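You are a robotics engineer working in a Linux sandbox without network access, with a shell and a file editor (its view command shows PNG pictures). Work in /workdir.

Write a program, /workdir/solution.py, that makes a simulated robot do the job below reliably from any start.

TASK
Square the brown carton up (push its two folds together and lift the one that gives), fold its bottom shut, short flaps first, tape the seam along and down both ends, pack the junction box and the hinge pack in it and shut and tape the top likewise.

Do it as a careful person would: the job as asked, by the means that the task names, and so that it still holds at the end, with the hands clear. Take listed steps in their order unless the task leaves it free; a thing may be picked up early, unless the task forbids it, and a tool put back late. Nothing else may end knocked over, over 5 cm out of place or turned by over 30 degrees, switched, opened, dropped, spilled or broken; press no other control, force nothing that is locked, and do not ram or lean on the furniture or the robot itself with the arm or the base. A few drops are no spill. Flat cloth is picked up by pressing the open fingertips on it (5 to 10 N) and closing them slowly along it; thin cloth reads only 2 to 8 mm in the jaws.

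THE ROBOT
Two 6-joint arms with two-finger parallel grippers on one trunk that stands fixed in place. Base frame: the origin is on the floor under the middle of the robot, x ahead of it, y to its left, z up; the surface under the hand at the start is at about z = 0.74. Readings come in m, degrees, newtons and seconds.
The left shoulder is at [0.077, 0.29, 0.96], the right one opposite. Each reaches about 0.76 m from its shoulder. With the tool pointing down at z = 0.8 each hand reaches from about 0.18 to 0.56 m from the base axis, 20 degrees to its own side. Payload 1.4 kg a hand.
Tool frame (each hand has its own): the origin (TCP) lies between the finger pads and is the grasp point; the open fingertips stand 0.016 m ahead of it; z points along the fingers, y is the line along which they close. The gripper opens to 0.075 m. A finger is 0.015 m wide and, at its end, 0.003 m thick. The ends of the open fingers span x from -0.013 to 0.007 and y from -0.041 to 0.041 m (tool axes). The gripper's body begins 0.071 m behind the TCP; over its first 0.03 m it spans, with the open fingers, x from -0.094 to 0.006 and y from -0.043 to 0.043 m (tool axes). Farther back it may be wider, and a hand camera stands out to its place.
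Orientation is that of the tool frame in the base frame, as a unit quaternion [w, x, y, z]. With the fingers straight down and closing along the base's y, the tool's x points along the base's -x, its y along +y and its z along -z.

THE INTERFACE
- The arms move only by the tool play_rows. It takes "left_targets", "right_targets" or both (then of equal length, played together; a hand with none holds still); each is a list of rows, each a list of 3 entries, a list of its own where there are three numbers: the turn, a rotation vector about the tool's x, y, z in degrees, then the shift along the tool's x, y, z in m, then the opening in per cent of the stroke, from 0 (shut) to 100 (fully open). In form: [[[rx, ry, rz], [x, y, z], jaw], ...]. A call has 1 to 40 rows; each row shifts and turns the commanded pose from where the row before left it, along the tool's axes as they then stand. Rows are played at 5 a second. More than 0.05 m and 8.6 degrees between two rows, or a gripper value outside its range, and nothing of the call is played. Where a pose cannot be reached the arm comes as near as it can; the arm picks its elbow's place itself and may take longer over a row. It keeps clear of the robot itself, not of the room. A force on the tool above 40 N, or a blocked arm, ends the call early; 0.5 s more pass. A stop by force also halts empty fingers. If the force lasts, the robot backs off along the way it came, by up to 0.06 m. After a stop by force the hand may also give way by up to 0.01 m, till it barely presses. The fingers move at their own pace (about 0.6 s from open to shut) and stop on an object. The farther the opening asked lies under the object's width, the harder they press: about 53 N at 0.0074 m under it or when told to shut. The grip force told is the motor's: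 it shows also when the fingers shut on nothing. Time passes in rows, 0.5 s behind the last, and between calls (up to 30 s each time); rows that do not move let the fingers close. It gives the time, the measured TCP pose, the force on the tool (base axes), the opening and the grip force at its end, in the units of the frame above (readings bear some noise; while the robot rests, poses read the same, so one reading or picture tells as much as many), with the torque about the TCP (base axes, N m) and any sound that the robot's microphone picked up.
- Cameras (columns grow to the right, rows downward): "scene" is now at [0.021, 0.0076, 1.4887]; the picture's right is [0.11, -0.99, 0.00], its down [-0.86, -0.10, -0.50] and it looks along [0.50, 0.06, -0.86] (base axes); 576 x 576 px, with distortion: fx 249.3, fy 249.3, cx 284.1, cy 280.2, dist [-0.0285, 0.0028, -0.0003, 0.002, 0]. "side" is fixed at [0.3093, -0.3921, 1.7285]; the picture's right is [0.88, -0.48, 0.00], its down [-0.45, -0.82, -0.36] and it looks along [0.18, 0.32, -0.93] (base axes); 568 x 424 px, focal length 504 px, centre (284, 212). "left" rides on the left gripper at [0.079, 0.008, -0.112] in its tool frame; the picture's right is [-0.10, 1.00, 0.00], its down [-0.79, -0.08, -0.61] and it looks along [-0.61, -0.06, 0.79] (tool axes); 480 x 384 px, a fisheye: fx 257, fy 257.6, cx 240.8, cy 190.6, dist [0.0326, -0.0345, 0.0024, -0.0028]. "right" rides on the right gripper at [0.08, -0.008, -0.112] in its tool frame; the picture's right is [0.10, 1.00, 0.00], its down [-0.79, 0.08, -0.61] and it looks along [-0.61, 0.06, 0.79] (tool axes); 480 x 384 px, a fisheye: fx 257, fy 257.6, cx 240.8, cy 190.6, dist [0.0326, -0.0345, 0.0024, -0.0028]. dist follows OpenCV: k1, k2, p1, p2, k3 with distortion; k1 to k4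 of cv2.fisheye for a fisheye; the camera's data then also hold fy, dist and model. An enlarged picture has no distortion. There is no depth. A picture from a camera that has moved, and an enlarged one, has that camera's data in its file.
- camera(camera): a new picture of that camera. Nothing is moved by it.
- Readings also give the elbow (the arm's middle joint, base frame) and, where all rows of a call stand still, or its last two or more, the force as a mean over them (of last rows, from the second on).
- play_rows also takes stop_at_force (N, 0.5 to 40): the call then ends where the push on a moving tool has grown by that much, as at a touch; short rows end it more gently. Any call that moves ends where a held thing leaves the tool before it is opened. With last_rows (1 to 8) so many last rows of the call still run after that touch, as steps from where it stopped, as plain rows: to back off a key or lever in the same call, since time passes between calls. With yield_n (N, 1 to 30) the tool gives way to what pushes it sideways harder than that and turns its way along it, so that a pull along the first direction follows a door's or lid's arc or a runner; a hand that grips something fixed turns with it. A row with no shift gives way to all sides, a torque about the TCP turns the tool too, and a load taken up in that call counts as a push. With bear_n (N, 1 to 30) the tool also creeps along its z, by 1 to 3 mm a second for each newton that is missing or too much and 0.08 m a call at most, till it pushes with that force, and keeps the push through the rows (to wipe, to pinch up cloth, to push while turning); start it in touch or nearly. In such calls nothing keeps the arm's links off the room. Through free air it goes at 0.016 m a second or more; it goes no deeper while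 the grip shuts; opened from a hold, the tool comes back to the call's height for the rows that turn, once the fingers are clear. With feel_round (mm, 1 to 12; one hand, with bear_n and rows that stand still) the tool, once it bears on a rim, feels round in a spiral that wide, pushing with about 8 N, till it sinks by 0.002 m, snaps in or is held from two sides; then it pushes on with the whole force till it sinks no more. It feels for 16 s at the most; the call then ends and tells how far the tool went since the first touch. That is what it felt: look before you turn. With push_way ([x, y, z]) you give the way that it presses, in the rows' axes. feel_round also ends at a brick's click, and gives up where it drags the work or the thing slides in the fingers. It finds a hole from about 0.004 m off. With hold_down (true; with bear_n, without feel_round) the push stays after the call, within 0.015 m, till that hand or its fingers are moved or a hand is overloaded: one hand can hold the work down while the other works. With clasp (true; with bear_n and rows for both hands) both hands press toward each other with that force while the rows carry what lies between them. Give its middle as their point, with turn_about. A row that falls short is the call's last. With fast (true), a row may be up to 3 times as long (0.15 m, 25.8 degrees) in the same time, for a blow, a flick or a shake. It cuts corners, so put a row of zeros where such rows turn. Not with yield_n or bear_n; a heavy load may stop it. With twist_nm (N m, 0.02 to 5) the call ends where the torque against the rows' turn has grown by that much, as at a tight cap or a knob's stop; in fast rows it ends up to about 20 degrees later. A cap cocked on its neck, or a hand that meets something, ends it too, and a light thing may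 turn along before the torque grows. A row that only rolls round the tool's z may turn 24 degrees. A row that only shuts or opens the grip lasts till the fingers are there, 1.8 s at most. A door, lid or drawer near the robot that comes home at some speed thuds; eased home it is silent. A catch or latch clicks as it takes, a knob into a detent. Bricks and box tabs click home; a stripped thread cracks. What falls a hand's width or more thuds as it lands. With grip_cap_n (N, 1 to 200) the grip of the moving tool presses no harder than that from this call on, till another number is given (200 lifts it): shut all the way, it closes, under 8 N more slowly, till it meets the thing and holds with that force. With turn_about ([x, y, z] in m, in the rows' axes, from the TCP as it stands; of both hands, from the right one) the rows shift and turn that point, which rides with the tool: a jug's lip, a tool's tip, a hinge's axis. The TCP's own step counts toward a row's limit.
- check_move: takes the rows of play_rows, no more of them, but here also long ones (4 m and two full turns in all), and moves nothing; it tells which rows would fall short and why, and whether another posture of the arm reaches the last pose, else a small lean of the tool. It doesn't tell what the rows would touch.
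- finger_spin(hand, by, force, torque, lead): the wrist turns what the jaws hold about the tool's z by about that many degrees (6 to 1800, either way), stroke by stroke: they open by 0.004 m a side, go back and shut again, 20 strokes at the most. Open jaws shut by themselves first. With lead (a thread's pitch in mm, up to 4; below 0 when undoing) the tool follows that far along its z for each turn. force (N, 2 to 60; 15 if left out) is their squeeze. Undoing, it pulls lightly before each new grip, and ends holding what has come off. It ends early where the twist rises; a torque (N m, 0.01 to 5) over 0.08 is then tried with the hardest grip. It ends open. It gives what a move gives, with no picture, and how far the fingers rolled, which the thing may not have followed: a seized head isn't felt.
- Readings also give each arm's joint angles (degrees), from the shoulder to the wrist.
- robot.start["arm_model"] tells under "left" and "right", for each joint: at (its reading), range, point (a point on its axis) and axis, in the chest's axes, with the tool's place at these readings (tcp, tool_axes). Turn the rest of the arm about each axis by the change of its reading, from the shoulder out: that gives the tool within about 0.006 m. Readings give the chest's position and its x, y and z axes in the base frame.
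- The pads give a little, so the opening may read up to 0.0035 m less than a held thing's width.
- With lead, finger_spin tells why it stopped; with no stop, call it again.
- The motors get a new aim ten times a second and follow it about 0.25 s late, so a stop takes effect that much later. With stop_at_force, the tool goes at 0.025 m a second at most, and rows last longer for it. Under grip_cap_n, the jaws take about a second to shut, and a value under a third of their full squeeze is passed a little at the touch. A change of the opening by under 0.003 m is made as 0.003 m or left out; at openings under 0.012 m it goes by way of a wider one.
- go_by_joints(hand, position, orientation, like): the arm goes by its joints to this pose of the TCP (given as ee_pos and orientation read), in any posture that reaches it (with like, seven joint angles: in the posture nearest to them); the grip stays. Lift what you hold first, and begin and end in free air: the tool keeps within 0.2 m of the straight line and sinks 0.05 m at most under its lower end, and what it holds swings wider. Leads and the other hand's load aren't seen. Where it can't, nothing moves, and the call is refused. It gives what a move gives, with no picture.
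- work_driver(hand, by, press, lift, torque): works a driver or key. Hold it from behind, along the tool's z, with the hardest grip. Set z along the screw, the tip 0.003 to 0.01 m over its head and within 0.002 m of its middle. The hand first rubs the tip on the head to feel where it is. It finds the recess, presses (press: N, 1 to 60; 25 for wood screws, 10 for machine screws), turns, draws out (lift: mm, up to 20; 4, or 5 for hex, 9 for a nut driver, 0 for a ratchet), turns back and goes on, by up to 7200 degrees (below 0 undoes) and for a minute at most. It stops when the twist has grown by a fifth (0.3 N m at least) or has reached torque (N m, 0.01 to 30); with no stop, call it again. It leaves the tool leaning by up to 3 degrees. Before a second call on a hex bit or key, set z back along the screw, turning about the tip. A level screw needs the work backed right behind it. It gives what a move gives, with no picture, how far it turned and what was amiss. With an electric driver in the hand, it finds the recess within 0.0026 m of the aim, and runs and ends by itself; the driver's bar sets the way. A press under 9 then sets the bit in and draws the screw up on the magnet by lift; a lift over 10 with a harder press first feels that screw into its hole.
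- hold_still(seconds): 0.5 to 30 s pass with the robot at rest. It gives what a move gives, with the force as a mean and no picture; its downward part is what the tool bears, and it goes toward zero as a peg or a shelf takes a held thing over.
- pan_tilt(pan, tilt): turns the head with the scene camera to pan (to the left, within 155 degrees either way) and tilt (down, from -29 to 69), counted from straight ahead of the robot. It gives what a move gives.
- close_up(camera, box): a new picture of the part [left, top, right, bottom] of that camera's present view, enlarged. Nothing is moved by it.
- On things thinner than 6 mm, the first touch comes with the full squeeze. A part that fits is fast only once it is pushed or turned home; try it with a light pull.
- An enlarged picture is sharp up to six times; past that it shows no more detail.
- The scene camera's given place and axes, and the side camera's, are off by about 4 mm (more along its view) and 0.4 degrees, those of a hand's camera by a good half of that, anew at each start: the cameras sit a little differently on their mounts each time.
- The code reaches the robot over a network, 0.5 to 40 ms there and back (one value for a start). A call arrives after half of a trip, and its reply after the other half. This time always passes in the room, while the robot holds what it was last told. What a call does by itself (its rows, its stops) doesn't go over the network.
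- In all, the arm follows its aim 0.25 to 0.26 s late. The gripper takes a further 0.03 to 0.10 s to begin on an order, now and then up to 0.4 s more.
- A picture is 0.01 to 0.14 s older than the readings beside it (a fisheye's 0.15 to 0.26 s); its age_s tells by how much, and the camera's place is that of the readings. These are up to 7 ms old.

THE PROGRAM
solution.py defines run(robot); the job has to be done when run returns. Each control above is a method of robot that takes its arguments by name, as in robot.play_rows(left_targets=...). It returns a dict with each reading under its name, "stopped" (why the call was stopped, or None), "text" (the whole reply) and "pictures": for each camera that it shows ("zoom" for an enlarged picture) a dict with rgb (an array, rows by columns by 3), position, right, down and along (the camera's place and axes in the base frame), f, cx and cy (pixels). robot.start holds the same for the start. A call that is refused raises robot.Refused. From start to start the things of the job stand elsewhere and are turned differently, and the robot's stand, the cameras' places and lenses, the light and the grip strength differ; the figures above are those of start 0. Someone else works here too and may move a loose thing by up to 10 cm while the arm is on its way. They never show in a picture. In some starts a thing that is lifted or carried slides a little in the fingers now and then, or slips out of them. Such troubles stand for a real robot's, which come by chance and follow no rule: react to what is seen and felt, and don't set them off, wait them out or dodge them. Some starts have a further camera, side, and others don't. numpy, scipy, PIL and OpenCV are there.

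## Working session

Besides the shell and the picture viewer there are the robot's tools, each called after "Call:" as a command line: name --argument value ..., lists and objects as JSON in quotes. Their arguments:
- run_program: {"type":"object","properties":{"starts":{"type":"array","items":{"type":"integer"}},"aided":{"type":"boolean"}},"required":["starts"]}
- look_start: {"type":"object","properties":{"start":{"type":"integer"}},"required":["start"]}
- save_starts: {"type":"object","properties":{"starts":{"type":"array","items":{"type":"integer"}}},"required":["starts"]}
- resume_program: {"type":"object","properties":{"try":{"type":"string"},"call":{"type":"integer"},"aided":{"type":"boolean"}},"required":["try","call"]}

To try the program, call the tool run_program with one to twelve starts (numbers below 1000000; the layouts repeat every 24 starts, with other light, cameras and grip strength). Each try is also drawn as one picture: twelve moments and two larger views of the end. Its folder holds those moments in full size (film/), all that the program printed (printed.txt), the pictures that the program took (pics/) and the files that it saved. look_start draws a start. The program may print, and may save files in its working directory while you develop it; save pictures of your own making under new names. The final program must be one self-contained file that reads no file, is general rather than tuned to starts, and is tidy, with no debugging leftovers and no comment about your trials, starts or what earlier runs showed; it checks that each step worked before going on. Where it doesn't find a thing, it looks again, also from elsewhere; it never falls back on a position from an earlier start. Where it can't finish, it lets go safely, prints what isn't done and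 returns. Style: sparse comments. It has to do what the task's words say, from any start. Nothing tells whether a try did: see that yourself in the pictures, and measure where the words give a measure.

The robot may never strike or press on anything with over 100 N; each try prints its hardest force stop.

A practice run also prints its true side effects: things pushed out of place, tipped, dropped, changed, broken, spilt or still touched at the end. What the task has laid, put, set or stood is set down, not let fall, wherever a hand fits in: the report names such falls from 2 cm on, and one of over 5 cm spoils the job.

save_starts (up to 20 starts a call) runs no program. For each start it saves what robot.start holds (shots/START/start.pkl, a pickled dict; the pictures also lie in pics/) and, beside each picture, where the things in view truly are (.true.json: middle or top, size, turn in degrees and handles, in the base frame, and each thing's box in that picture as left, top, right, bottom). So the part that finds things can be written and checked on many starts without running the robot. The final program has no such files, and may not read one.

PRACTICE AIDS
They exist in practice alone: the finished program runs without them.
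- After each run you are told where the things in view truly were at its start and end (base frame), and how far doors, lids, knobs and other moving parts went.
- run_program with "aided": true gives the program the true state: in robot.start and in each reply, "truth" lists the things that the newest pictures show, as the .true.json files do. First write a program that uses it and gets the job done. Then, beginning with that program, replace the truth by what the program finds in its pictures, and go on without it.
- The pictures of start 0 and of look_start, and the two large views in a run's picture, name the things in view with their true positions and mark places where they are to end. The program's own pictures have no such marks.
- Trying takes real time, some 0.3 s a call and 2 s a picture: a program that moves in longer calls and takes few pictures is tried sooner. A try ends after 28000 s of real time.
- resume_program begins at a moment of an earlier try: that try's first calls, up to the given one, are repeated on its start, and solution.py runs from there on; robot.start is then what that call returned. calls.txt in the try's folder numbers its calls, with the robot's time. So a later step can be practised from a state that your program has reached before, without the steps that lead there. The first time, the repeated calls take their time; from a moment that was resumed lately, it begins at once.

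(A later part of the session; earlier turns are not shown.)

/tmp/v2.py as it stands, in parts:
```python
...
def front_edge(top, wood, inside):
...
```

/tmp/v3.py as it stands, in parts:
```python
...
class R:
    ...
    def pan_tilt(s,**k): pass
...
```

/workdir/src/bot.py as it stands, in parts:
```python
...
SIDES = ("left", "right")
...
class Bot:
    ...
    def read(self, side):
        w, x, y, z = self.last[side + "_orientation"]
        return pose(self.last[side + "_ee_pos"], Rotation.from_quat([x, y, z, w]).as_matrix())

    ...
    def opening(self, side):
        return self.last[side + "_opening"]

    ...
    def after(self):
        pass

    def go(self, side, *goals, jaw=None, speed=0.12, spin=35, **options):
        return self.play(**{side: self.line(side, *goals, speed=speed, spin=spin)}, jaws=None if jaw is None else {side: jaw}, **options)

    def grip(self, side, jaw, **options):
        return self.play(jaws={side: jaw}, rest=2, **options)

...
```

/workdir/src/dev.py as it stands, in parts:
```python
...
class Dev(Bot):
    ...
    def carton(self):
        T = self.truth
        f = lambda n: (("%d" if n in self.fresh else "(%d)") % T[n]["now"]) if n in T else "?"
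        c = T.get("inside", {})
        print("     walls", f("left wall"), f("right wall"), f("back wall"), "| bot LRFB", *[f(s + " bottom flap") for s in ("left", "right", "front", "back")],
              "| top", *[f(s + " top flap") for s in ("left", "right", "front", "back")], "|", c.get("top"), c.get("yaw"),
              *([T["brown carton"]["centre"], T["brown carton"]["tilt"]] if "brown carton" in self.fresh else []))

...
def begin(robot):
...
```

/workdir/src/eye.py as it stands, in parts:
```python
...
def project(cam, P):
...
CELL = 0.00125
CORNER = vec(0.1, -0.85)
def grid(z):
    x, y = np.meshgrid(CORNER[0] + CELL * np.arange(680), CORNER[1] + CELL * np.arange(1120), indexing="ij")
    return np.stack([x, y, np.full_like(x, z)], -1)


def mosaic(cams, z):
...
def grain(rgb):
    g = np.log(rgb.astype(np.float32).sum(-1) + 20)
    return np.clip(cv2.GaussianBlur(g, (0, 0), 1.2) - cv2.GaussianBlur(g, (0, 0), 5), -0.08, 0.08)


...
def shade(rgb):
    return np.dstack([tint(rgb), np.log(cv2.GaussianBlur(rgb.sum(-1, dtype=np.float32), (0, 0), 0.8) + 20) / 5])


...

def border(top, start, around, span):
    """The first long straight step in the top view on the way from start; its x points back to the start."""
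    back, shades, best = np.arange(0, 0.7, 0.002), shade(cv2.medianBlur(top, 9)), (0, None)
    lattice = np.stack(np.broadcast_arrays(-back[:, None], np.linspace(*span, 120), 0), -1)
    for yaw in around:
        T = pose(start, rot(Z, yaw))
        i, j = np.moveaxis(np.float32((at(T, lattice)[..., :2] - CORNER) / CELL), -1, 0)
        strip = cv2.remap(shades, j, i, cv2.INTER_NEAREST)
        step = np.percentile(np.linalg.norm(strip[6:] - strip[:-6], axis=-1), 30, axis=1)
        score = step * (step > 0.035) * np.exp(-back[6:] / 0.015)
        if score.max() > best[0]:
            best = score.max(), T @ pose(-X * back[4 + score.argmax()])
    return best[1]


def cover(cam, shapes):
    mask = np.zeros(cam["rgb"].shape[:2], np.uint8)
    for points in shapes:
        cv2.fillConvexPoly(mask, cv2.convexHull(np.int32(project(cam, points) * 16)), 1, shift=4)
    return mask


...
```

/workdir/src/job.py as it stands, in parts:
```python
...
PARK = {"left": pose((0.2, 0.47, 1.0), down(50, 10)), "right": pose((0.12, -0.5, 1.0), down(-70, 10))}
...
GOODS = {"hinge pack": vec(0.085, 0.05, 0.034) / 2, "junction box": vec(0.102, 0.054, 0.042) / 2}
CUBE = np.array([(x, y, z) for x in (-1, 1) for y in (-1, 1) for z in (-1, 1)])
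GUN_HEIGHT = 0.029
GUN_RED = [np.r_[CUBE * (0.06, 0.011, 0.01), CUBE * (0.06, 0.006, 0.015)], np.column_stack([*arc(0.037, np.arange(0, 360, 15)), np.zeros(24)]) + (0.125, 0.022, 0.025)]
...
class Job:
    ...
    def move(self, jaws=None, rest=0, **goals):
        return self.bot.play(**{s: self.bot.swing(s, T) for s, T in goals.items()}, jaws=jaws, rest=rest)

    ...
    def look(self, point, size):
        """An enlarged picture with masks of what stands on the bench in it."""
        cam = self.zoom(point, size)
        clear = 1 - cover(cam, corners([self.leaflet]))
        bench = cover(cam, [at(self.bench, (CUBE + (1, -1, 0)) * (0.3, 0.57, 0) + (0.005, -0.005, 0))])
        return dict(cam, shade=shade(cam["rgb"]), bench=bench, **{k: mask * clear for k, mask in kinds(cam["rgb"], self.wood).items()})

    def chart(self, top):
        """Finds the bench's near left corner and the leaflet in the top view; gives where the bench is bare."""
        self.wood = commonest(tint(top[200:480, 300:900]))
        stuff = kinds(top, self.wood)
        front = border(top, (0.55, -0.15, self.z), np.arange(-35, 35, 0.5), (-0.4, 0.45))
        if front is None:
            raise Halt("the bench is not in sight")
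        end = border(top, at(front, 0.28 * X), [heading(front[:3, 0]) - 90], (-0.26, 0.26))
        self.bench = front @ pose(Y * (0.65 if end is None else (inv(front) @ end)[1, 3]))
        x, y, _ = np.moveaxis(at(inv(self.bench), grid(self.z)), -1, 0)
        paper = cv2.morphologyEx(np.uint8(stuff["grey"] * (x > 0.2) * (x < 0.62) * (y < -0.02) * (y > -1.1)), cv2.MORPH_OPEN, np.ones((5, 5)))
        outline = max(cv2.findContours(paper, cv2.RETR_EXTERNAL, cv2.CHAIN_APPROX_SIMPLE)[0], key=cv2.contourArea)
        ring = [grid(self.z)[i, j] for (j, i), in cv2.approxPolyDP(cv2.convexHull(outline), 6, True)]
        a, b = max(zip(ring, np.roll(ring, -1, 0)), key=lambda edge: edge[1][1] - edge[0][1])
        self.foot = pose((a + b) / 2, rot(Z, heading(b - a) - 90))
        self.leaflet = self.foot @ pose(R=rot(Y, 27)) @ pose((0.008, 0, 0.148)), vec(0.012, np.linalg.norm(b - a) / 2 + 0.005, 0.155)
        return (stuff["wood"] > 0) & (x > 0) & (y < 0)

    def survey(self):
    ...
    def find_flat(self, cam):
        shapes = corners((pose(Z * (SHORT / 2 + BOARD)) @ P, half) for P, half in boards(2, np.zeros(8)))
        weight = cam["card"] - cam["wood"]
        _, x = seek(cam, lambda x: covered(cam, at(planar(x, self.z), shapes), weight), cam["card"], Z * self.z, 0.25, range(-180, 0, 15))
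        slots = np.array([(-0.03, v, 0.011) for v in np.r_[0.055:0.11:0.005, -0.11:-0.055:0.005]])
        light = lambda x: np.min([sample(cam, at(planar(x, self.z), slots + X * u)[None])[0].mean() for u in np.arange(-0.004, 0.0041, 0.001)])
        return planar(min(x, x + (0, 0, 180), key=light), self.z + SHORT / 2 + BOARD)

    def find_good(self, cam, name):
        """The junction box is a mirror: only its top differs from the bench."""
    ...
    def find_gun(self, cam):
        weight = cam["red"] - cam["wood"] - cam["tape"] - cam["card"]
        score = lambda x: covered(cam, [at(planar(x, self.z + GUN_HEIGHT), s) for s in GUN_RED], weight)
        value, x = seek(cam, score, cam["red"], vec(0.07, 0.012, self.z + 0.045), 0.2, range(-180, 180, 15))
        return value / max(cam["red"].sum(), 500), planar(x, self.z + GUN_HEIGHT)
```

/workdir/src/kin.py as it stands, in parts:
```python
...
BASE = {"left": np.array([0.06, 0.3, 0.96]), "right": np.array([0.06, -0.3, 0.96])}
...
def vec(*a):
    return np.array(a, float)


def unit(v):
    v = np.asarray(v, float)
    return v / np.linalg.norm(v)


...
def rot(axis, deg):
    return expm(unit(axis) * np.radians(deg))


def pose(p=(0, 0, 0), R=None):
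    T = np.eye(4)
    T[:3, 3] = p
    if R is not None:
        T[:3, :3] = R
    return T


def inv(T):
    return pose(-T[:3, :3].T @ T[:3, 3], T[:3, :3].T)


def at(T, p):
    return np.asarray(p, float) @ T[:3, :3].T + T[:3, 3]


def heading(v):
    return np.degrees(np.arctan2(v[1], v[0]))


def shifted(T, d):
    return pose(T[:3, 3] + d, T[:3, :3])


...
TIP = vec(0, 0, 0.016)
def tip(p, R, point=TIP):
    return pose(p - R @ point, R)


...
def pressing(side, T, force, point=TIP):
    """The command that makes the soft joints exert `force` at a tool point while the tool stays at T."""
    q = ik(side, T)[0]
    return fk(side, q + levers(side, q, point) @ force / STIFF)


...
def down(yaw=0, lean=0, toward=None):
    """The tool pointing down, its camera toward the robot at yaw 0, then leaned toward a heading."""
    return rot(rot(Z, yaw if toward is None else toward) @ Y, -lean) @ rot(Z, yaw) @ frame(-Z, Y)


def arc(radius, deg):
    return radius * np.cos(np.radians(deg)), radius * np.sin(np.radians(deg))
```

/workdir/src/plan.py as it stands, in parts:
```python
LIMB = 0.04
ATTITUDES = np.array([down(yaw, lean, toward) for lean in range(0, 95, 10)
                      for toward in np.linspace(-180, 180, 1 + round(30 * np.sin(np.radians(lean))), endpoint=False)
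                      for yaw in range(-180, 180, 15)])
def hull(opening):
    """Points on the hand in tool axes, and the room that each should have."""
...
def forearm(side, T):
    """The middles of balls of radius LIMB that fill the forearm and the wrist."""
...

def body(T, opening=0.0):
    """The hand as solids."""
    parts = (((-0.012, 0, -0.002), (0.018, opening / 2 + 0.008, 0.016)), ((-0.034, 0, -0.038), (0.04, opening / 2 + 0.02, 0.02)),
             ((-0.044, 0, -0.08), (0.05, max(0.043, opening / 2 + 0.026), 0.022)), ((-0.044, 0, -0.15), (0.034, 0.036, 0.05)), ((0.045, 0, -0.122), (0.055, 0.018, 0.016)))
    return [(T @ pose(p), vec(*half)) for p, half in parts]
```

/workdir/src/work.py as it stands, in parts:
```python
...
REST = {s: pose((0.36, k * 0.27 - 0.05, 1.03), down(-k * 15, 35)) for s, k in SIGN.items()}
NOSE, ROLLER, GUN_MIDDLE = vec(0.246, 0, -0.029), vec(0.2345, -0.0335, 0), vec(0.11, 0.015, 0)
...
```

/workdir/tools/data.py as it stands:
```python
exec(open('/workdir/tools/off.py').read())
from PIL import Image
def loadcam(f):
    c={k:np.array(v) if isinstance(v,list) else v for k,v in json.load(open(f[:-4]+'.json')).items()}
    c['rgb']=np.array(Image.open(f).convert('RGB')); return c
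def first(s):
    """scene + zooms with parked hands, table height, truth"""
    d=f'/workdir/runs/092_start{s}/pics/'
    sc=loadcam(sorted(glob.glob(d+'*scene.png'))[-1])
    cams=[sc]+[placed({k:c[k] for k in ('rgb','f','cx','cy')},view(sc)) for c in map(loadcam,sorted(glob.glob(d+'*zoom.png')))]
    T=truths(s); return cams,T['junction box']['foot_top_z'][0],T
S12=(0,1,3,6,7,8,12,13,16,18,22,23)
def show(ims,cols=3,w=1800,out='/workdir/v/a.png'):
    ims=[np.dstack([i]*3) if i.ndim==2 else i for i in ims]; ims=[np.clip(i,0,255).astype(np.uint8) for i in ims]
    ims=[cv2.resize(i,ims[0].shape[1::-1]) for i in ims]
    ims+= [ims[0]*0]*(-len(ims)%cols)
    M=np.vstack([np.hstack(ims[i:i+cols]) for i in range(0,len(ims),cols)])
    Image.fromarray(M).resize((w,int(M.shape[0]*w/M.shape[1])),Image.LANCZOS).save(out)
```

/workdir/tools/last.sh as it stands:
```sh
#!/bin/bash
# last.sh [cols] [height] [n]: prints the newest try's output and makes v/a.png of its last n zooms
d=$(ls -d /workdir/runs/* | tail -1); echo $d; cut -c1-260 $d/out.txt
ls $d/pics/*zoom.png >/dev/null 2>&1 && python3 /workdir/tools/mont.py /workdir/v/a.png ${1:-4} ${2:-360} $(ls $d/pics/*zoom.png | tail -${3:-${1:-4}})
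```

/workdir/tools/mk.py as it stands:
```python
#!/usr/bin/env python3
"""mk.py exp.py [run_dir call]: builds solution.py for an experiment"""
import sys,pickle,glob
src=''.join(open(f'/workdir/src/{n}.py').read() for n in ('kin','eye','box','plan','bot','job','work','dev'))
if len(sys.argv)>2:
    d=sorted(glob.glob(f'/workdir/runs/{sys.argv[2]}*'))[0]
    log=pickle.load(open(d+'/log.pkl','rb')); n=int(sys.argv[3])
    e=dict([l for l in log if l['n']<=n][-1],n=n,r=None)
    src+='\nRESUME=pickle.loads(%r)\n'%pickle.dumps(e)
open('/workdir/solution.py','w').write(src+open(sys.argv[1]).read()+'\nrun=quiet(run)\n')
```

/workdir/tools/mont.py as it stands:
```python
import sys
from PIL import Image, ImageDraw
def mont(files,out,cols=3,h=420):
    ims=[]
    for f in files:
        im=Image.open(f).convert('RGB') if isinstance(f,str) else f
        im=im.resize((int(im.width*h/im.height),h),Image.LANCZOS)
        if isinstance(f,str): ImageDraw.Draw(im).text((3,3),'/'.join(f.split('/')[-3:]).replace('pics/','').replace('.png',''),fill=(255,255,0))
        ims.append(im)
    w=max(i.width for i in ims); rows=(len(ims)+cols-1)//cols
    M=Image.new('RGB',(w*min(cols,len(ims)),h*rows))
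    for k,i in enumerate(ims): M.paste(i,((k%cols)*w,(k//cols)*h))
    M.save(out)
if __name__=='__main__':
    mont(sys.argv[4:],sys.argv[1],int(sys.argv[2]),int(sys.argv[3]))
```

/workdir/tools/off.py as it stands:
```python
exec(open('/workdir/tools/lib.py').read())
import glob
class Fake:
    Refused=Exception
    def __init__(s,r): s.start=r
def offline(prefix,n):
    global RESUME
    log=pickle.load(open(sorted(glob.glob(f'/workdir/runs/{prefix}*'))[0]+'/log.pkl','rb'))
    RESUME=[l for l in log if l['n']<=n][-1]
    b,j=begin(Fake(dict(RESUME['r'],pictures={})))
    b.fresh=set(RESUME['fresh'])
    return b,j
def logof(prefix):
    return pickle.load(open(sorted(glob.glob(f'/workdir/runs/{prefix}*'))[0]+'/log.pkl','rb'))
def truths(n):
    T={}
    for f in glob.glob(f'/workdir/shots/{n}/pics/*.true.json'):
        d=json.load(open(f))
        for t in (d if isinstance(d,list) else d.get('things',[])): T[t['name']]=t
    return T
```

```bash
cd /workdir && sed -i 's/^GUN_RED = .*/GUN_RED = [np.r_[CUBE * (0.0625, 0.012, 0.01), CUBE * (0.0625, 0.007, 0.015)],\n           np.column_stack([*arc(0.036, np.arange(0, 360, 15)), np.zeros(24)]) + (0.124, 0.0265, 0.025)]/' src/job.py && python3 /tmp/v5.py
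```

```text
0 2.33 [-1. 1. 0.] 0 | 1.91 [-1. 2. 0.] 1 | gun 0.94 [ 8. -2. 0.] 0.6 flat [3. 1.] -0.3 0.9s
1 2.51 [-0. -6. 0.] -0 | 1.78 [-1. -5. 0.] -0 | gun 0.96 at [ 0.644 -0.473] 8 flat [-1. -7.] -0.6 0.9s
3 2.12 [3. 6. 0.] -0 | 1.44 [2. 7. 0.] -0 | gun 0.95 [4. 8. 0.] -0.3 flat [1. 7.] -0.4 0.9s
6 2.31 [ 3. -2. 0.] -2 | 1.71 [ 2. -3. 0.] -0 | gun 0.96 [ 8. -3. 0.] 0.3 flat [ 4. -2.] 0.2 0.9s
7 2.29 [-6. 1. 0.] 1 | 1.81 [-5. 2. 0.] -0 | gun 0.96 [0. 6. 0.] 0.6 flat [-4. 1.] -0.4 1.0s
8 2.35 [ 3. -3. 0.] 0 | 1.87 [ 5. -3. 0.] -0 | gun 0.96 at [ 0.503 -0.333] 28 flat [3. 1.] -2.0 1.0s
12 1.23 [-6. -4. 0.] 88 | 1.67 [6. 9. 0.] -1 | gun 0.95 [11. 6. 0.] -0.2 flat [4. 5.] -0.2 1.0s
13 2.25 [ -4. -21. 0.] -2 | 1.50 [247. 310. 6.] 41 | gun 0.96 at [ 0.429 -0.548] -8 flat [ -3. -18.] -0.8 1.0s
16 2.33 [ 1. -10. 0.] -0 | 1.83 [ 0. -8. 0.] -1 | gun 0.94 at [ 0.444 -0.648] 2 flat [ 2. -8.] -0.2 1.0s
18 2.34 [-3. -5. 0.] 1 | 1.24 [284. 305. 6.] 77 | gun 0.96 [8. 2. 0.] 0.5 flat [-2. -3.] 0.6 1.0s
22 2.41 [-0. 2. 0.] 1 | 1.91 [1. 1. 0.] 0 | gun 0.96 [11. 3. 0.] 0.7 flat [3. 1.] 0.4 0.9s
23 2.28 [-4. 0. 0.] 1 | 1.71 [-1. -1. 0.] -0 | gun 0.92 [132. -79. 0.] 71.9 flat [ 1. -2.] -0.1 1.0s
```

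View /workdir/v/a.png

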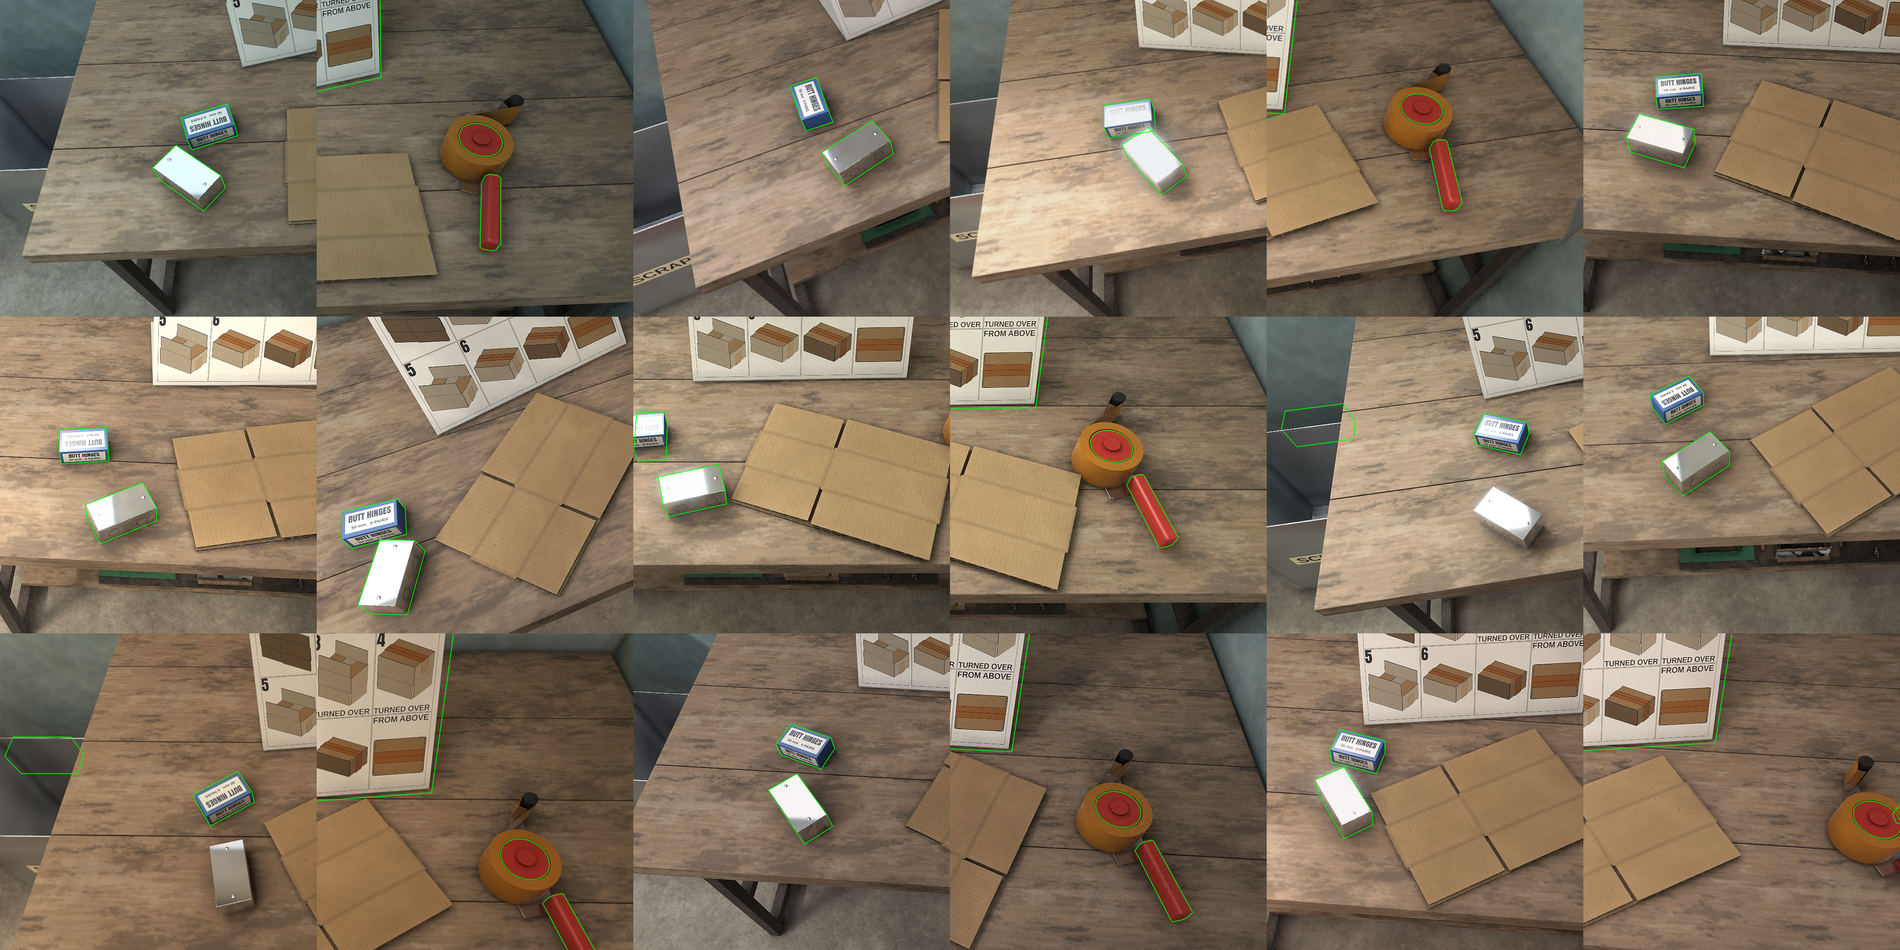

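```bash
cd /workdir && python3 - <<'E'
s=open('src/job.py').read()
a=s.index("        front = border(top"); b=s.index("        paper = ")
s=s[:a]+'''        front = front_edge(top, vec(0.55, -0.15, self.z))
        x, y, _ = np.moveaxis(at(inv(front), grid(self.z)), -1, 0)
        wooden = np.histogram(y, np.arange(0, 1, 0.005), weights=(1 - stuff["grey"] - stuff["blue"]) * (abs(x - 0.25) < 0.25))[0]
        end = 0.005 * np.argmax(wooden < 0.35 * wooden.max())
        self.bench, y = front @ pose(Y * end), y - end
'''+s[b:]
open('src/job.py','w').write(s)
s=open('src/eye.py').read()
a=s.index("def border("); b=s.index("def cover(")
s=s[:a]+'''def front_edge(top, start):
    """The first long straight step in the top view on the way from start to the robot; its x points into the bench."""
    back, yaws, shades, steps = np.arange(0, 0.45, 0.002), np.arange(-35, 35, 0.5), shade(cv2.medianBlur(top, 9)), []
    lattice = np.stack(np.broadcast_arrays(-back[:, None], np.linspace(-0.4, 0.45, 120), 0), -1)
    for yaw in yaws:
        i, j = np.moveaxis(np.float32((at(pose(start, rot(Z, yaw)), lattice)[..., :2] - CORNER) / CELL), -1, 0)
        strip = cv2.remap(shades, j, i, cv2.INTER_NEAREST)
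        steps.append(np.percentile(np.linalg.norm(strip[6:] - strip[:-6], axis=-1), 30, axis=1))
    first = np.argmax(np.max(steps, 0) > 0.035)
    return pose(start, rot(Z, yaws[np.array(steps)[:, first:first + 3].sum(1).argmax()])) @ pose(-X * back[first + 6])


'''+s[b:]
open('src/eye.py','w').write(s)
exec(open('tools/data.py').read())
ims=[];g=[]
for s in S12:
    cams,z,T=first(s); m=mosaic(cams,z)
    j=Job.__new__(Job); j.z=z; j.things={}; j.chart(m); j.zoom=lambda i,_:cams[i]
    px=lambda P:np.int32((P[:,:2]-CORNER)/CELL)[:,::-1].copy()
    cv2.polylines(m,[px(at(j.bench,[(0.5,0,0),(0,0,0),(0,-1.2,0)])),px(at(j.foot,[Y*j.leaflet[1][1],-Y*j.leaflet[1][1]]))],False,(0,255,0),3); ims.append(m[::-1,::-1])
    if s in (0,3,8,1,18,22):
        c=j.look(2,0); v,G=j.find_gun(c); im=cv2.resize(c['rgb'],None,fx=3,fy=3,interpolation=cv2.INTER_CUBIC)
        for r,p in ((0.012,ROLLER+Z*.026),(0.012,ROLLER-Z*.026),(0.055,vec(.124,.0265,.024))):
            cv2.polylines(im,[np.int32((project(c,at(G,np.column_stack([*arc(r, np.arange(0, 360, 15)), np.zeros(24)])+p))+.5)*3)],True,(0,255,0),1)
        u,v=np.int32(project(c,at(G,(0.16,0,0)))*3); g.append(cv2.getRectSubPix(im,(560,560),(float(u),float(v))))
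show(ims,6,1800); show(g,6,1900,'v/b.png')
E
```

```text
(no output)
```

View /workdir/v/a.png

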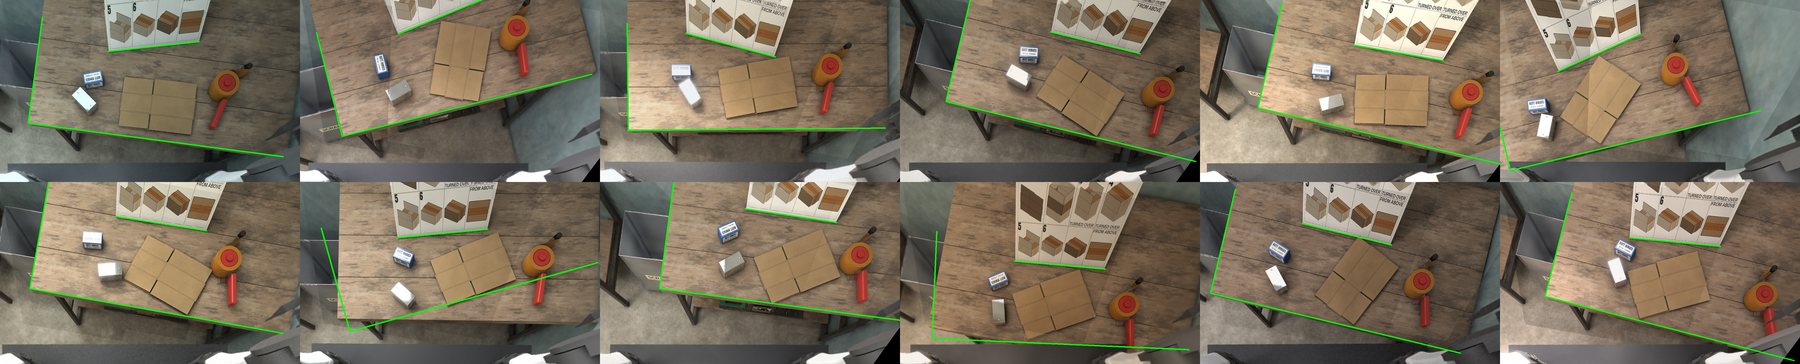

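View /workdir/v/b.png

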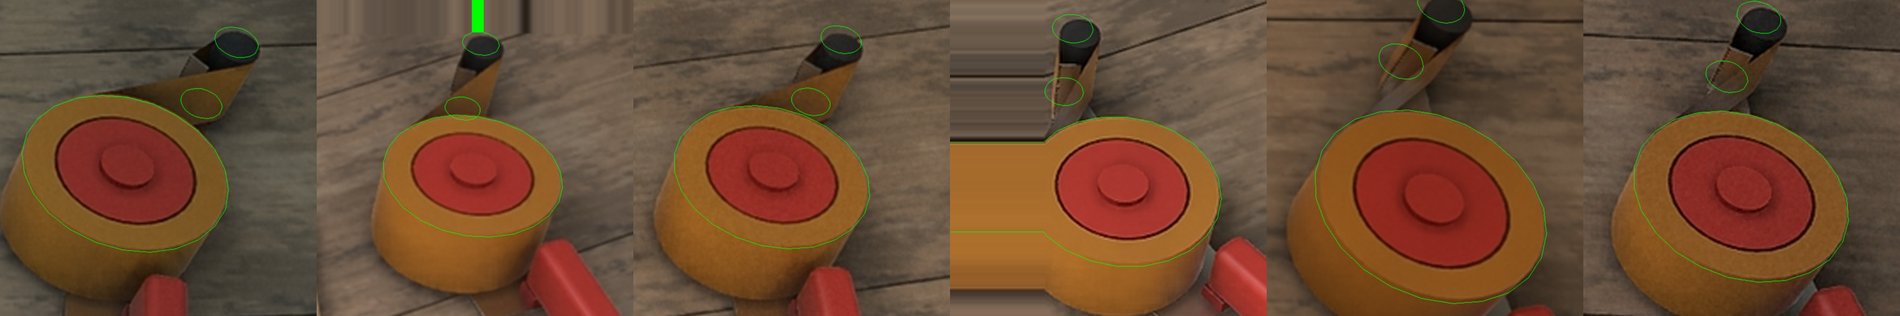

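```bash
cd /workdir && python3 - <<'E'
s=open('src/job.py').read()
s=s.replace("front_edge(top, vec","front_edge(top, stuff, vec").replace("CUBE * (0.0625, 0.007, 0.015)],","CUBE * (0.0625, 0.007, 0.015)] + X * 0.002,").replace("(0.124, 0.0265, 0.025)","(0.126, 0.027, 0.025)")
open('src/job.py','w').write(s)
s=open('src/eye.py').read()
a=s.index("def front_edge("); b=s.index("def cover(")
s=s[:a]+'''def front_edge(top, stuff, start):
    """The first long step along the bench's grain on the way from start to the robot; its x points into the bench."""
    bare = (cv2.erode(stuff["wood"], np.ones((25, 25))) > 0) & (grid(0)[..., 0] > start[0] - 0.1)
    dx, dy = np.gradient(grain(top))
    yaws = np.degrees(np.angle(((dx + 1j * dy)[bare] ** 2).sum())) / 2 + np.arange(-3, 3.1, 0.5)
    back, shades, steps = np.arange(0, 0.45, 0.002), np.dstack([shade(cv2.medianBlur(top, 9)), stuff["grey"]]), []
    lattice = np.stack(np.broadcast_arrays(-back[:, None], np.linspace(-0.4, 0.45, 120), 0), -1)
    for yaw in yaws:
        i, j = np.moveaxis(np.float32((at(pose(start, rot(Z, yaw)), lattice)[..., :2] - CORNER) / CELL), -1, 0)
        strip = cv2.remap(shades, j, i, cv2.INTER_NEAREST)
        steps.append(np.percentile(np.linalg.norm((strip[6:] - strip[:-6])[..., :3], axis=-1) + 0.04 * strip[6:, :, 3], 30, axis=1))
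    first = np.argmax(np.max(steps, 0) > 0.035)
    return pose(start, rot(Z, yaws[np.array(steps)[:, first:first + 3].sum(1).argmax()])) @ pose(-X * back[first + 6])


'''+s[b:]
open('src/eye.py','w').write(s)
exec(open('tools/data.py').read())
for s in S12:
    cams,z,T=first(s); m=mosaic(cams,z)
    j=Job.__new__(Job); j.z=z; j.things={}; j.chart(m)
    print(s,j.bench[:2,3].round(3),heading(j.bench[:3,0]).round(1),end=' | ')
E
cat > exp/e53.py <<'E'

def run(robot):
    b,j=begin(robot)
    j.survey()
    b.after()
    wide=j.look(vec(0.52,-0.1,j.z),1.1)
    K=j.find_flat(wide); K=j.find_flat(j.look(K[:3,3]-Z*0.07,0.45))
    for n in GOODS:
        v0,P,half=j.find_good(wide,n); v,P,half=j.find_good(j.look(P[:3,3],0.3),n); j.things[n]=P,half; print(n,round(v0,2),round(v,2),P[:3,3].round(3),round(heading(P[:3,0])))
    v0,G=j.find_gun(wide); v,G=j.find_gun(j.look(at(G,GUN_MIDDLE),0.45)); print("gun",round(v0,2),round(v,2),G[:3,3].round(3),round(heading(G[:3,0])))
    print("flat",K[:3,3].round(3),round(heading(K[:3,0])))
    j.G,j.carton=G,(K,2,np.zeros(8))
    b.grip("left",100)
    robot.pan_tilt(pan=120,tilt=0)
E
python3 tools/mk.py exp/e53.py
```

```text
0 [0.377 0.418] -7.7 | 1 [0.314 0.348] 14.0 | 3 [0.342 0.419] 0.4 | 6 [0.476 0.336] -13.6 | 7 [0.446 0.279] -13.0 | 8 [0.147 0.496] 14.2 | 12 [0.449 0.41 ] -9.7 | 13 [0.313 0.374] -1.0 | 16 [0.45  0.271] -7.3 | 18 [0.263 0.412] -8.2 | 22 [0.432 0.501] -13.7 | 23 [0.416 0.339] -14.5 | 
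```

Call:
run_program --starts '[16]' --aided true

```text
start 16: the program ran to its end; ended at 44 s after 40 calls; force stops 0; side effects: none; picture: runs/094_start16/film.png
truly, at the start (base frame, m): brown carton middle [0.519, -0.291, 0.742], turned -68.0 degrees; junction box middle [0.544, -0.055, 0.762], turned 119.0 degrees; brown carton inside top [0.482, -0.306, 0.814], turned -68.0 degrees; hinge pack middle [0.698, -0.039, 0.758], turned 114.0 degrees; brown carton left bottom flap middle [0.436, -0.292, 0.749], turned to 0.0 degrees (shut 90.0, open 0.0); brown carton front bottom flap middle [0.444, -0.322, 0.742], turned to 0.0 degrees (shut 90.0, open 0.0); brown carton left wall middle [0.508, -0.263, 0.749], turned to 2.0 degrees (shut 90.0, open 0.0); brown carton back bottom flap middle [0.496, -0.451, 0.751], turned to 0.0 degrees (shut 90.0, open 0.0); brown carton left top flap middle [0.58, -0.234, 0.749], turned to 0.0 degrees (shut 90.0, open 0.0); brown carton back wall middle [0.571, -0.421, 0.751], turned to 178.0 degrees (shut 90.0, open 0.0); brown carton front top flap middle [0.595, -0.261, 0.742], turned to 0.0 degrees (shut 90.0, open 0.0)
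truly, at the end (base frame, m): brown carton middle [0.519, -0.291, 0.742], turned -68.0 degrees; junction box middle [0.544, -0.055, 0.762], turned 119.0 degrees; brown carton inside top [0.482, -0.306, 0.814], turned -68.0 degrees; hinge pack middle [0.698, -0.039, 0.758], turned 114.0 degrees; brown carton left bottom flap middle [0.436, -0.292, 0.749], turned to 0.0 degrees (shut 90.0, open 0.0); brown carton front bottom flap middle [0.444, -0.322, 0.742], turned to 0.0 degrees (shut 90.0, open 0.0); brown carton left wall middle [0.508, -0.263, 0.749], turned to 2.0 degrees (shut 90.0, open 0.0); brown carton back bottom flap middle [0.496, -0.451, 0.751], turned to 0.0 degrees (shut 90.0, open 0.0); brown carton back wall middle [0.571, -0.421, 0.751], turned to 178.0 degrees (shut 90.0, open 0.0); brown carton left top flap middle [0.58, -0.234, 0.749], turned to 0.0 degrees (shut 90.0, open 0.0); brown carton front top flap middle [0.595, -0.261, 0.742], turned to 0.0 degrees (shut 90.0, open 0.0); brown carton back top flap middle [0.647, -0.391, 0.751], turned to 0.0 degrees (shut 90.0, open 0.0); red tape gun middle [0.53, -0.618, 0.77], turned 2.0 degrees
truly, parts that move: brown carton left bottom flap turns from 90 (shut) to 0 (open) degrees: 0 at the start, 0 to 0 on the way, 0 at the end; brown carton front bottom flap turns from 90 (shut) to 0 (open) degrees: 0 at the start, 0 to 0 on the way, 0 at the end; brown carton left wall turns from 90 (shut) to 0 (open) degrees: 2 at the start, 2 to 2 on the way, 2 at the end; brown carton back bottom flap turns from 90 (shut) to 0 (open) degrees: 0 at the start, 0 to 0 on the way, 0 at the end; brown carton left top flap turns from 90 (shut) to 0 (open) degrees: 0 at the start, 0 to 0 on the way, 0 at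 the end; brown carton back wall turns from 90 (shut) to 0 (open) degrees: 178 at the start, 178 to 178 on the way, 178 at the end; brown carton front top flap turns from 90 (shut) to 0 (open) degrees: 0 at the start, 0 to 0 on the way, 0 at the end; brown carton back top flap turns from 90 (shut) to 0 (open) degrees: 0 at the start, 0 to 0 on the way, 0 at the end
```

```bash
cd /workdir && tools/last.sh 5 360 5; tail -3 runs/094*/calls.txt | cut -c1-200
```

```text
/workdir/runs/094_start16
calib [272, 177, 220, 153, 81, 38, 183, 73, 276, 171, 155, 107, 144, 76, 111, 35, 200, 129] [1 1] z 0.7389 [array([-0.6,  0.2, -0.7, -0.1, -2.4,  4. ]), array([-0.5,  0. ,  0.1,  1.2,  0.9, -0.7])]
hinge pack 2.36 2.27 [ 0.698 -0.043  0.756] 113
junction box 1.32 1.22 [0.581 0.132 0.766] 67
gun 0.85 0.91 [ 0.436 -0.644  0.768] 2
flat [ 0.543 -0.359  0.812] -68
38 40.6 s close_up
39 41.9 s play_rows
40 44.5 s pan_tilt
```

View /workdir/v/a.png

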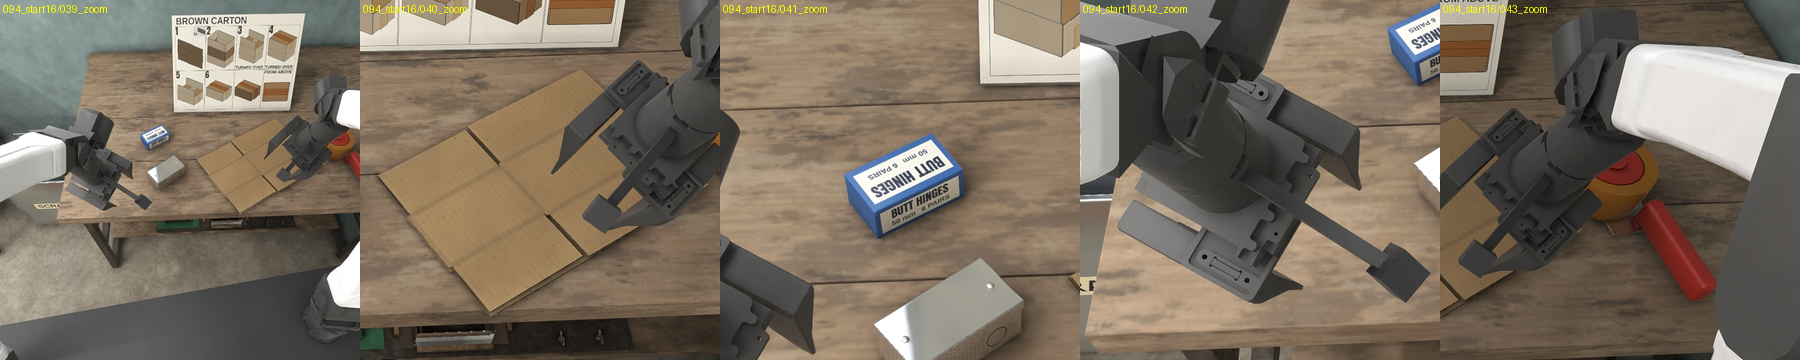

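```bash
cd /workdir && grep -il "drag" exp/*.py | head; for f in $(grep -l '"drag' exp/*.py | head -2); do echo "-- $f"; cat $f | head -30; done
```

```text
exp/e17.py
exp/e50.py
exp/e51.py
exp/work_v1.py
exp/work_v2.py
```

```bash
cd /workdir && cat exp/e17.py | head -40; d=$(grep -l "drag" runs/*/out.txt | head -1); echo $d; grep -i -A1 "drag" $d | cut -c1-220 | head -24
```

```text
def run(robot):
    b,j=begin(robot)
    K,th,f=cartontruth(b); yaw=-84
    C=pose([*K[:2,3],j.z],rot(Z,yaw)); U,V=C[:3,0],C[:3,1]
    P=lambda u,v,h,R,pt=TIP: tip(at(C,[u,v,h]),R,pt)
    RP=down(yaw+180,45,yaw+90); O=np.zeros(3)
    p=at(inv(C)@b.hand("right"),O); u0,v0,h0=p-[0.14*np.cos(np.radians(th)),0,0.14*np.sin(np.radians(th))+0.01]; print(u0,v0,h0)
    def wr(s):
        q=ik(s,b.read(s))[0]; P_,A,T=chain(s,q); J=np.c_[np.cross(A,T[:3,3]-P_),A]; w=np.linalg.solve(J,(ik(s,b.sent[s])[0]-q-FRICTION*b.drag[s])*[80,80,80,10,10,10])
        print("      exerts",(w[:3]@C[:3,:3]).round(1),(w[3:]@C[:3,:3]).round(2))
    for a in (30,40,50,60,70,80,90,100,110,120,130):
        c,s=arc(0.14,a)
        RS=down(-30,np.interp(a,(50,110),(35,55)),np.interp(a,(50,110),(-40,-75)))
        b.play(left=b.line("left",P(-0.089+0.0003*max(0,a-50),-0.02,0.006,RS)),right=b.line("right",pressing("right",P(u0+c,v0,h0+s,RP,O),(c*Z-s*U)*25,O),speed=0.04),rest=1); st(f"lift{a}","left","right"); wr("right")
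        if a in (70,130): snap()
    for a in (110,95,85,75):
        c,s=arc(0.14,a)
        b.play(left=b.line("left",P(-0.13,-0.02,0.01,RS),speed=0.04),right=b.line("right",P(u0+c,v0,h0+s,RP,O),speed=0.04),rest=1); st(f"back{a}","left","right"); wr("right")
    b.play(right=[b.cmd["right"]],rest=30); st("wait")
    snap()
```

```bash
cd /workdir && python3 - <<'E'
s=open('src/job.py').read()
s=s.replace("""        return dict(cam, shade=shade(cam["rgb"]), bench=bench,""","""        bench &= 1 - cover(cam, [part for s in SIDES for part in limbs(s, self.bot.hand(s), self.bot.opening(s))])
        return dict(cam, shade=shade(cam["rgb"]), bench=bench,""")
s=s.replace("CUBE = np.array([(x, y, z) for x in (-1, 1) for y in (-1, 1) for z in (-1, 1)])\n","")
open('src/job.py','w').write(s)
s=open('src/plan.py').read()
s=s[:s.index("def body(")]+'''def limbs(side, T, opening):
    """Clouds of points whose hulls hold the arm and the hand."""
    points, balls = hull(opening)[0], forearm(side, T)
    x, y, z = points.T
    hand = [at(T, points[part]) for part in ((z > -0.08) & (y > 0), (z > -0.08) & (y < 0), (z < -0.06) & (x < 0.01), (z < -0.1) & (x > -0.02))]
    elbow = 3 * balls[0] - 2 * balls[1]
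    return [(np.array(part)[:, None] + CUBE * pad).reshape(-1, 3)
            for parts, pad in ((hand, 0.008), (([BASE[side], elbow], [elbow, balls[3]], balls[3:]), LIMB)) for part in parts]


'''
s=s.replace("LIMB = 0.04\n","LIMB = 0.04\nCUBE = np.array([(x, y, z) for x in (-1, 1) for y in (-1, 1) for z in (-1, 1)])\n")
open('src/plan.py','w').write(s)
E
cat > exp/e54.py <<'E'

def run(robot):
    b,j=begin(robot)
    j.move(**PARK,jaws=dict(left=0,right=0))
    j.things={}
    wide=j.look(vec(0.52,-0.1,j.z),1.1)
    for n in GOODS:
        v0,P,half=j.find_good(wide,n); j.things[n]=P,half; print(n,round(v0,2),P[:3,3].round(3),round(heading(P[:3,0])))
    K=j.carton[0]
    def rub(side,p,R,d,F,jaw,point=TIP):
        j.move(**{side:tip(p+Z*0.05,R,point)},jaws={side:jaw})
        b.go(side,tip(p+Z*0.003,R,point),speed=0.06); b.go(side,pressing(side,tip(p,R,point),-Z*F),speed=0.05,rest=1)
        a=at(b.hand(side),point)
        b.go(side,pressing(side,tip(p+d,R,point),-Z*F+unit(d)*F*0.4),speed=0.04,rest=1)
        print("  tip moved",((at(b.hand(side),point)-a)*1000).round(),"z",((a-p)*1000).round(),end=" ")
        b.go(side,b.hand(side),shifted(b.hand(side),Z*0.07))
    for lean,jaw,d in ((0,0,Y),(0,30,-X),(30,0,Y),(30,30,X),(45,30,-Y),(-20,30,Y)):
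        p=at(K,(0,-0.02,0)); p[2]=j.z+0.012
        R=down(-5,lean) if lean>=0 else down(85,-lean,-5)
        rub("right",p,R,d*0.025,6,jaw)
        K2=j.find_flat(j.look(K[:3,3]-Z*0.07,0.5)); print(lean,jaw,"carton",((K2-K)[:2,3]*1000).round(),round(heading(K2[:3,0]))); K=K2
    n="hinge pack"; P,half=j.things[n]
    for jaw in (0,35):
        rub("right",P[:3,3]+Z*half[2]-X*0.008,down(22,50),vec(-0.02,0,0),5,jaw)
        j.move(right=REST["right"])
        v,P2,half=j.find_good(j.look(P[:3,3],0.3),n); print(jaw,((P2-P)[:3,3]*1000).round(),round(heading(P2[:3,0]))); P=P2
    robot.pan_tilt(pan=120,tilt=0)
E
python3 tools/mk.py exp/e54.py 094_start16 39
```

```text
(no output)
```

Call:
resume_program --try "094_start16" --call 39 --aided true

```text
start 16: the program ran to its end; ended at 129 s after 53 calls; force stops 1, the hardest at 40 N; side effects: none; picture: runs/095_start16/film.png
truly, at the start (base frame, m): brown carton middle [0.519, -0.291, 0.742], turned -68.0 degrees; junction box middle [0.544, -0.055, 0.762], turned 119.0 degrees; brown carton inside top [0.482, -0.306, 0.814], turned -68.0 degrees; hinge pack middle [0.698, -0.039, 0.758], turned 114.0 degrees; brown carton left bottom flap middle [0.436, -0.292, 0.749], turned to 0.0 degrees (shut 90.0, open 0.0); brown carton front bottom flap middle [0.444, -0.322, 0.742], turned to 0.0 degrees (shut 90.0, open 0.0); brown carton left wall middle [0.508, -0.263, 0.749], turned to 2.0 degrees (shut 90.0, open 0.0); brown carton back bottom flap middle [0.496, -0.451, 0.751], turned to 0.0 degrees (shut 90.0, open 0.0); brown carton left top flap middle [0.58, -0.234, 0.749], turned to 0.0 degrees (shut 90.0, open 0.0); brown carton back wall middle [0.571, -0.421, 0.751],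 turned to 178.0 degrees (shut 90.0, open 0.0); brown carton front top flap middle [0.595, -0.261, 0.742], turned to 0.0 degrees (shut 90.0, open 0.0)
truly, at the end (base frame, m): brown carton middle [0.539, -0.248, 0.742], turned -68.0 degrees; junction box middle [0.544, -0.055, 0.762], turned 119.0 degrees; brown carton inside top [0.503, -0.263, 0.814], turned -68.0 degrees; hinge pack middle [0.699, -0.039, 0.758], turned 114.0 degrees; brown carton left bottom flap middle [0.456, -0.249, 0.749], turned to 0.0 degrees (shut 90.0, open 0.0); brown carton front bottom flap middle [0.464, -0.279, 0.742], turned to 0.0 degrees (shut 90.0, open 0.0); brown carton back bottom flap middle [0.517, -0.408, 0.751], turned to 0.0 degrees (shut 90.0, open 0.0); brown carton left wall middle [0.528, -0.22, 0.749], turned to 2.0 degrees (shut 90.0, open 0.0); brown carton right bottom flap middle [0.532, -0.435, 0.745], turned to -0.0 degrees (shut 90.0, open 0.0); brown carton back wall middle [0.592, -0.377, 0.751], turned to 178.0 degrees (shut 90.0, open 0.0); brown carton left top flap middle [0.6, -0.191, 0.749], turned to 0.0 degrees (shut 90.0, open 0.0); brown carton front top flap middle [0.615, -0.217, 0.742], turned to 0.0 degrees (shut 90.0, open 0.0); brown carton back top flap middle [0.667, -0.347, 0.751], turned to 0.0 degrees (shut 90.0, open 0.0); red tape gun middle [0.53, -0.618, 0.77], turned 2.0 degrees
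truly, parts that move: brown carton left bottom flap turns from 90 (shut) to 0 (open) degrees: 0 at the start, 0 to 0 on the way, 0 at the end; brown carton front bottom flap turns from 90 (shut) to 0 (open) degrees: 0 at the start, 0 to 0 on the way, 0 at the end; brown carton left wall turns from 90 (shut) to 0 (open) degrees: 2 at the start, 2 to 2 on the way, 2 at the end; brown carton back bottom flap turns from 90 (shut) to 0 (open) degrees: 0 at the start, 0 to 0 on the way, 0 at the end; brown carton left top flap turns from 90 (shut) to 0 (open) degrees: 0 at the start, 0 to 0 on the way, 0 at the end; brown carton back wall turns from 90 (shut) to 0 (open) degrees: 178 at the start, 178 to 178 on the way, 178 at the end; brown carton front top flap turns from 90 (shut) to 0 (open) degrees: 0 at the start, 0 to 0 on the way, 0 at the end; brown carton back top flap turns from 90 (shut) to 0 (open) degrees: 0 at the start, 0 to 0 on the way, 0 at the end
```

```bash
cd /workdir && tools/last.sh 5 360 5
```

```text
/workdir/runs/095_start16
hinge pack 2.36 [ 0.698 -0.044  0.756] 114
junction box 1.82 [ 0.544 -0.056  0.76 ] 118
  tip moved [ 3. 24.  2.] z [-3.  3. -2.] 0 0 carton [ 1. 16.] -69
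  tip moved [-18.  -0.   2.] z [-3. -0. -2.] 0 30 carton [-14.  -0.] -70
  tip moved [ 0. 22.  1.] z [-3.  1.  0.] 30 0 carton [ 0. 15.] -70
  tip moved [29.  1.  1.] z [-5.  2.  0.] 30 30 carton [27. -1.] -68
  tip moved [  3. -41.   1.] z [-2. -2.  0.] 45 30 carton [3. 0.] -68
  tip moved [ 2. 17.  1.] z [-5. -0.  1.] -20 30 carton [ 3. 13.] -69
!! stopped stopped in row 6 (right hand): the force on the tool passed its limit at 40 N (the readings are from after the stop); the commanded pose is now the measured one
  tip moved [-32.  -5. -14.] z [-1.  4.  2.] 0 [-1.  1.  0.] 113
  tip moved [-48.  -6. -26.] z [4. 5. 2.] 35 [0. 0. 0.] 114
```

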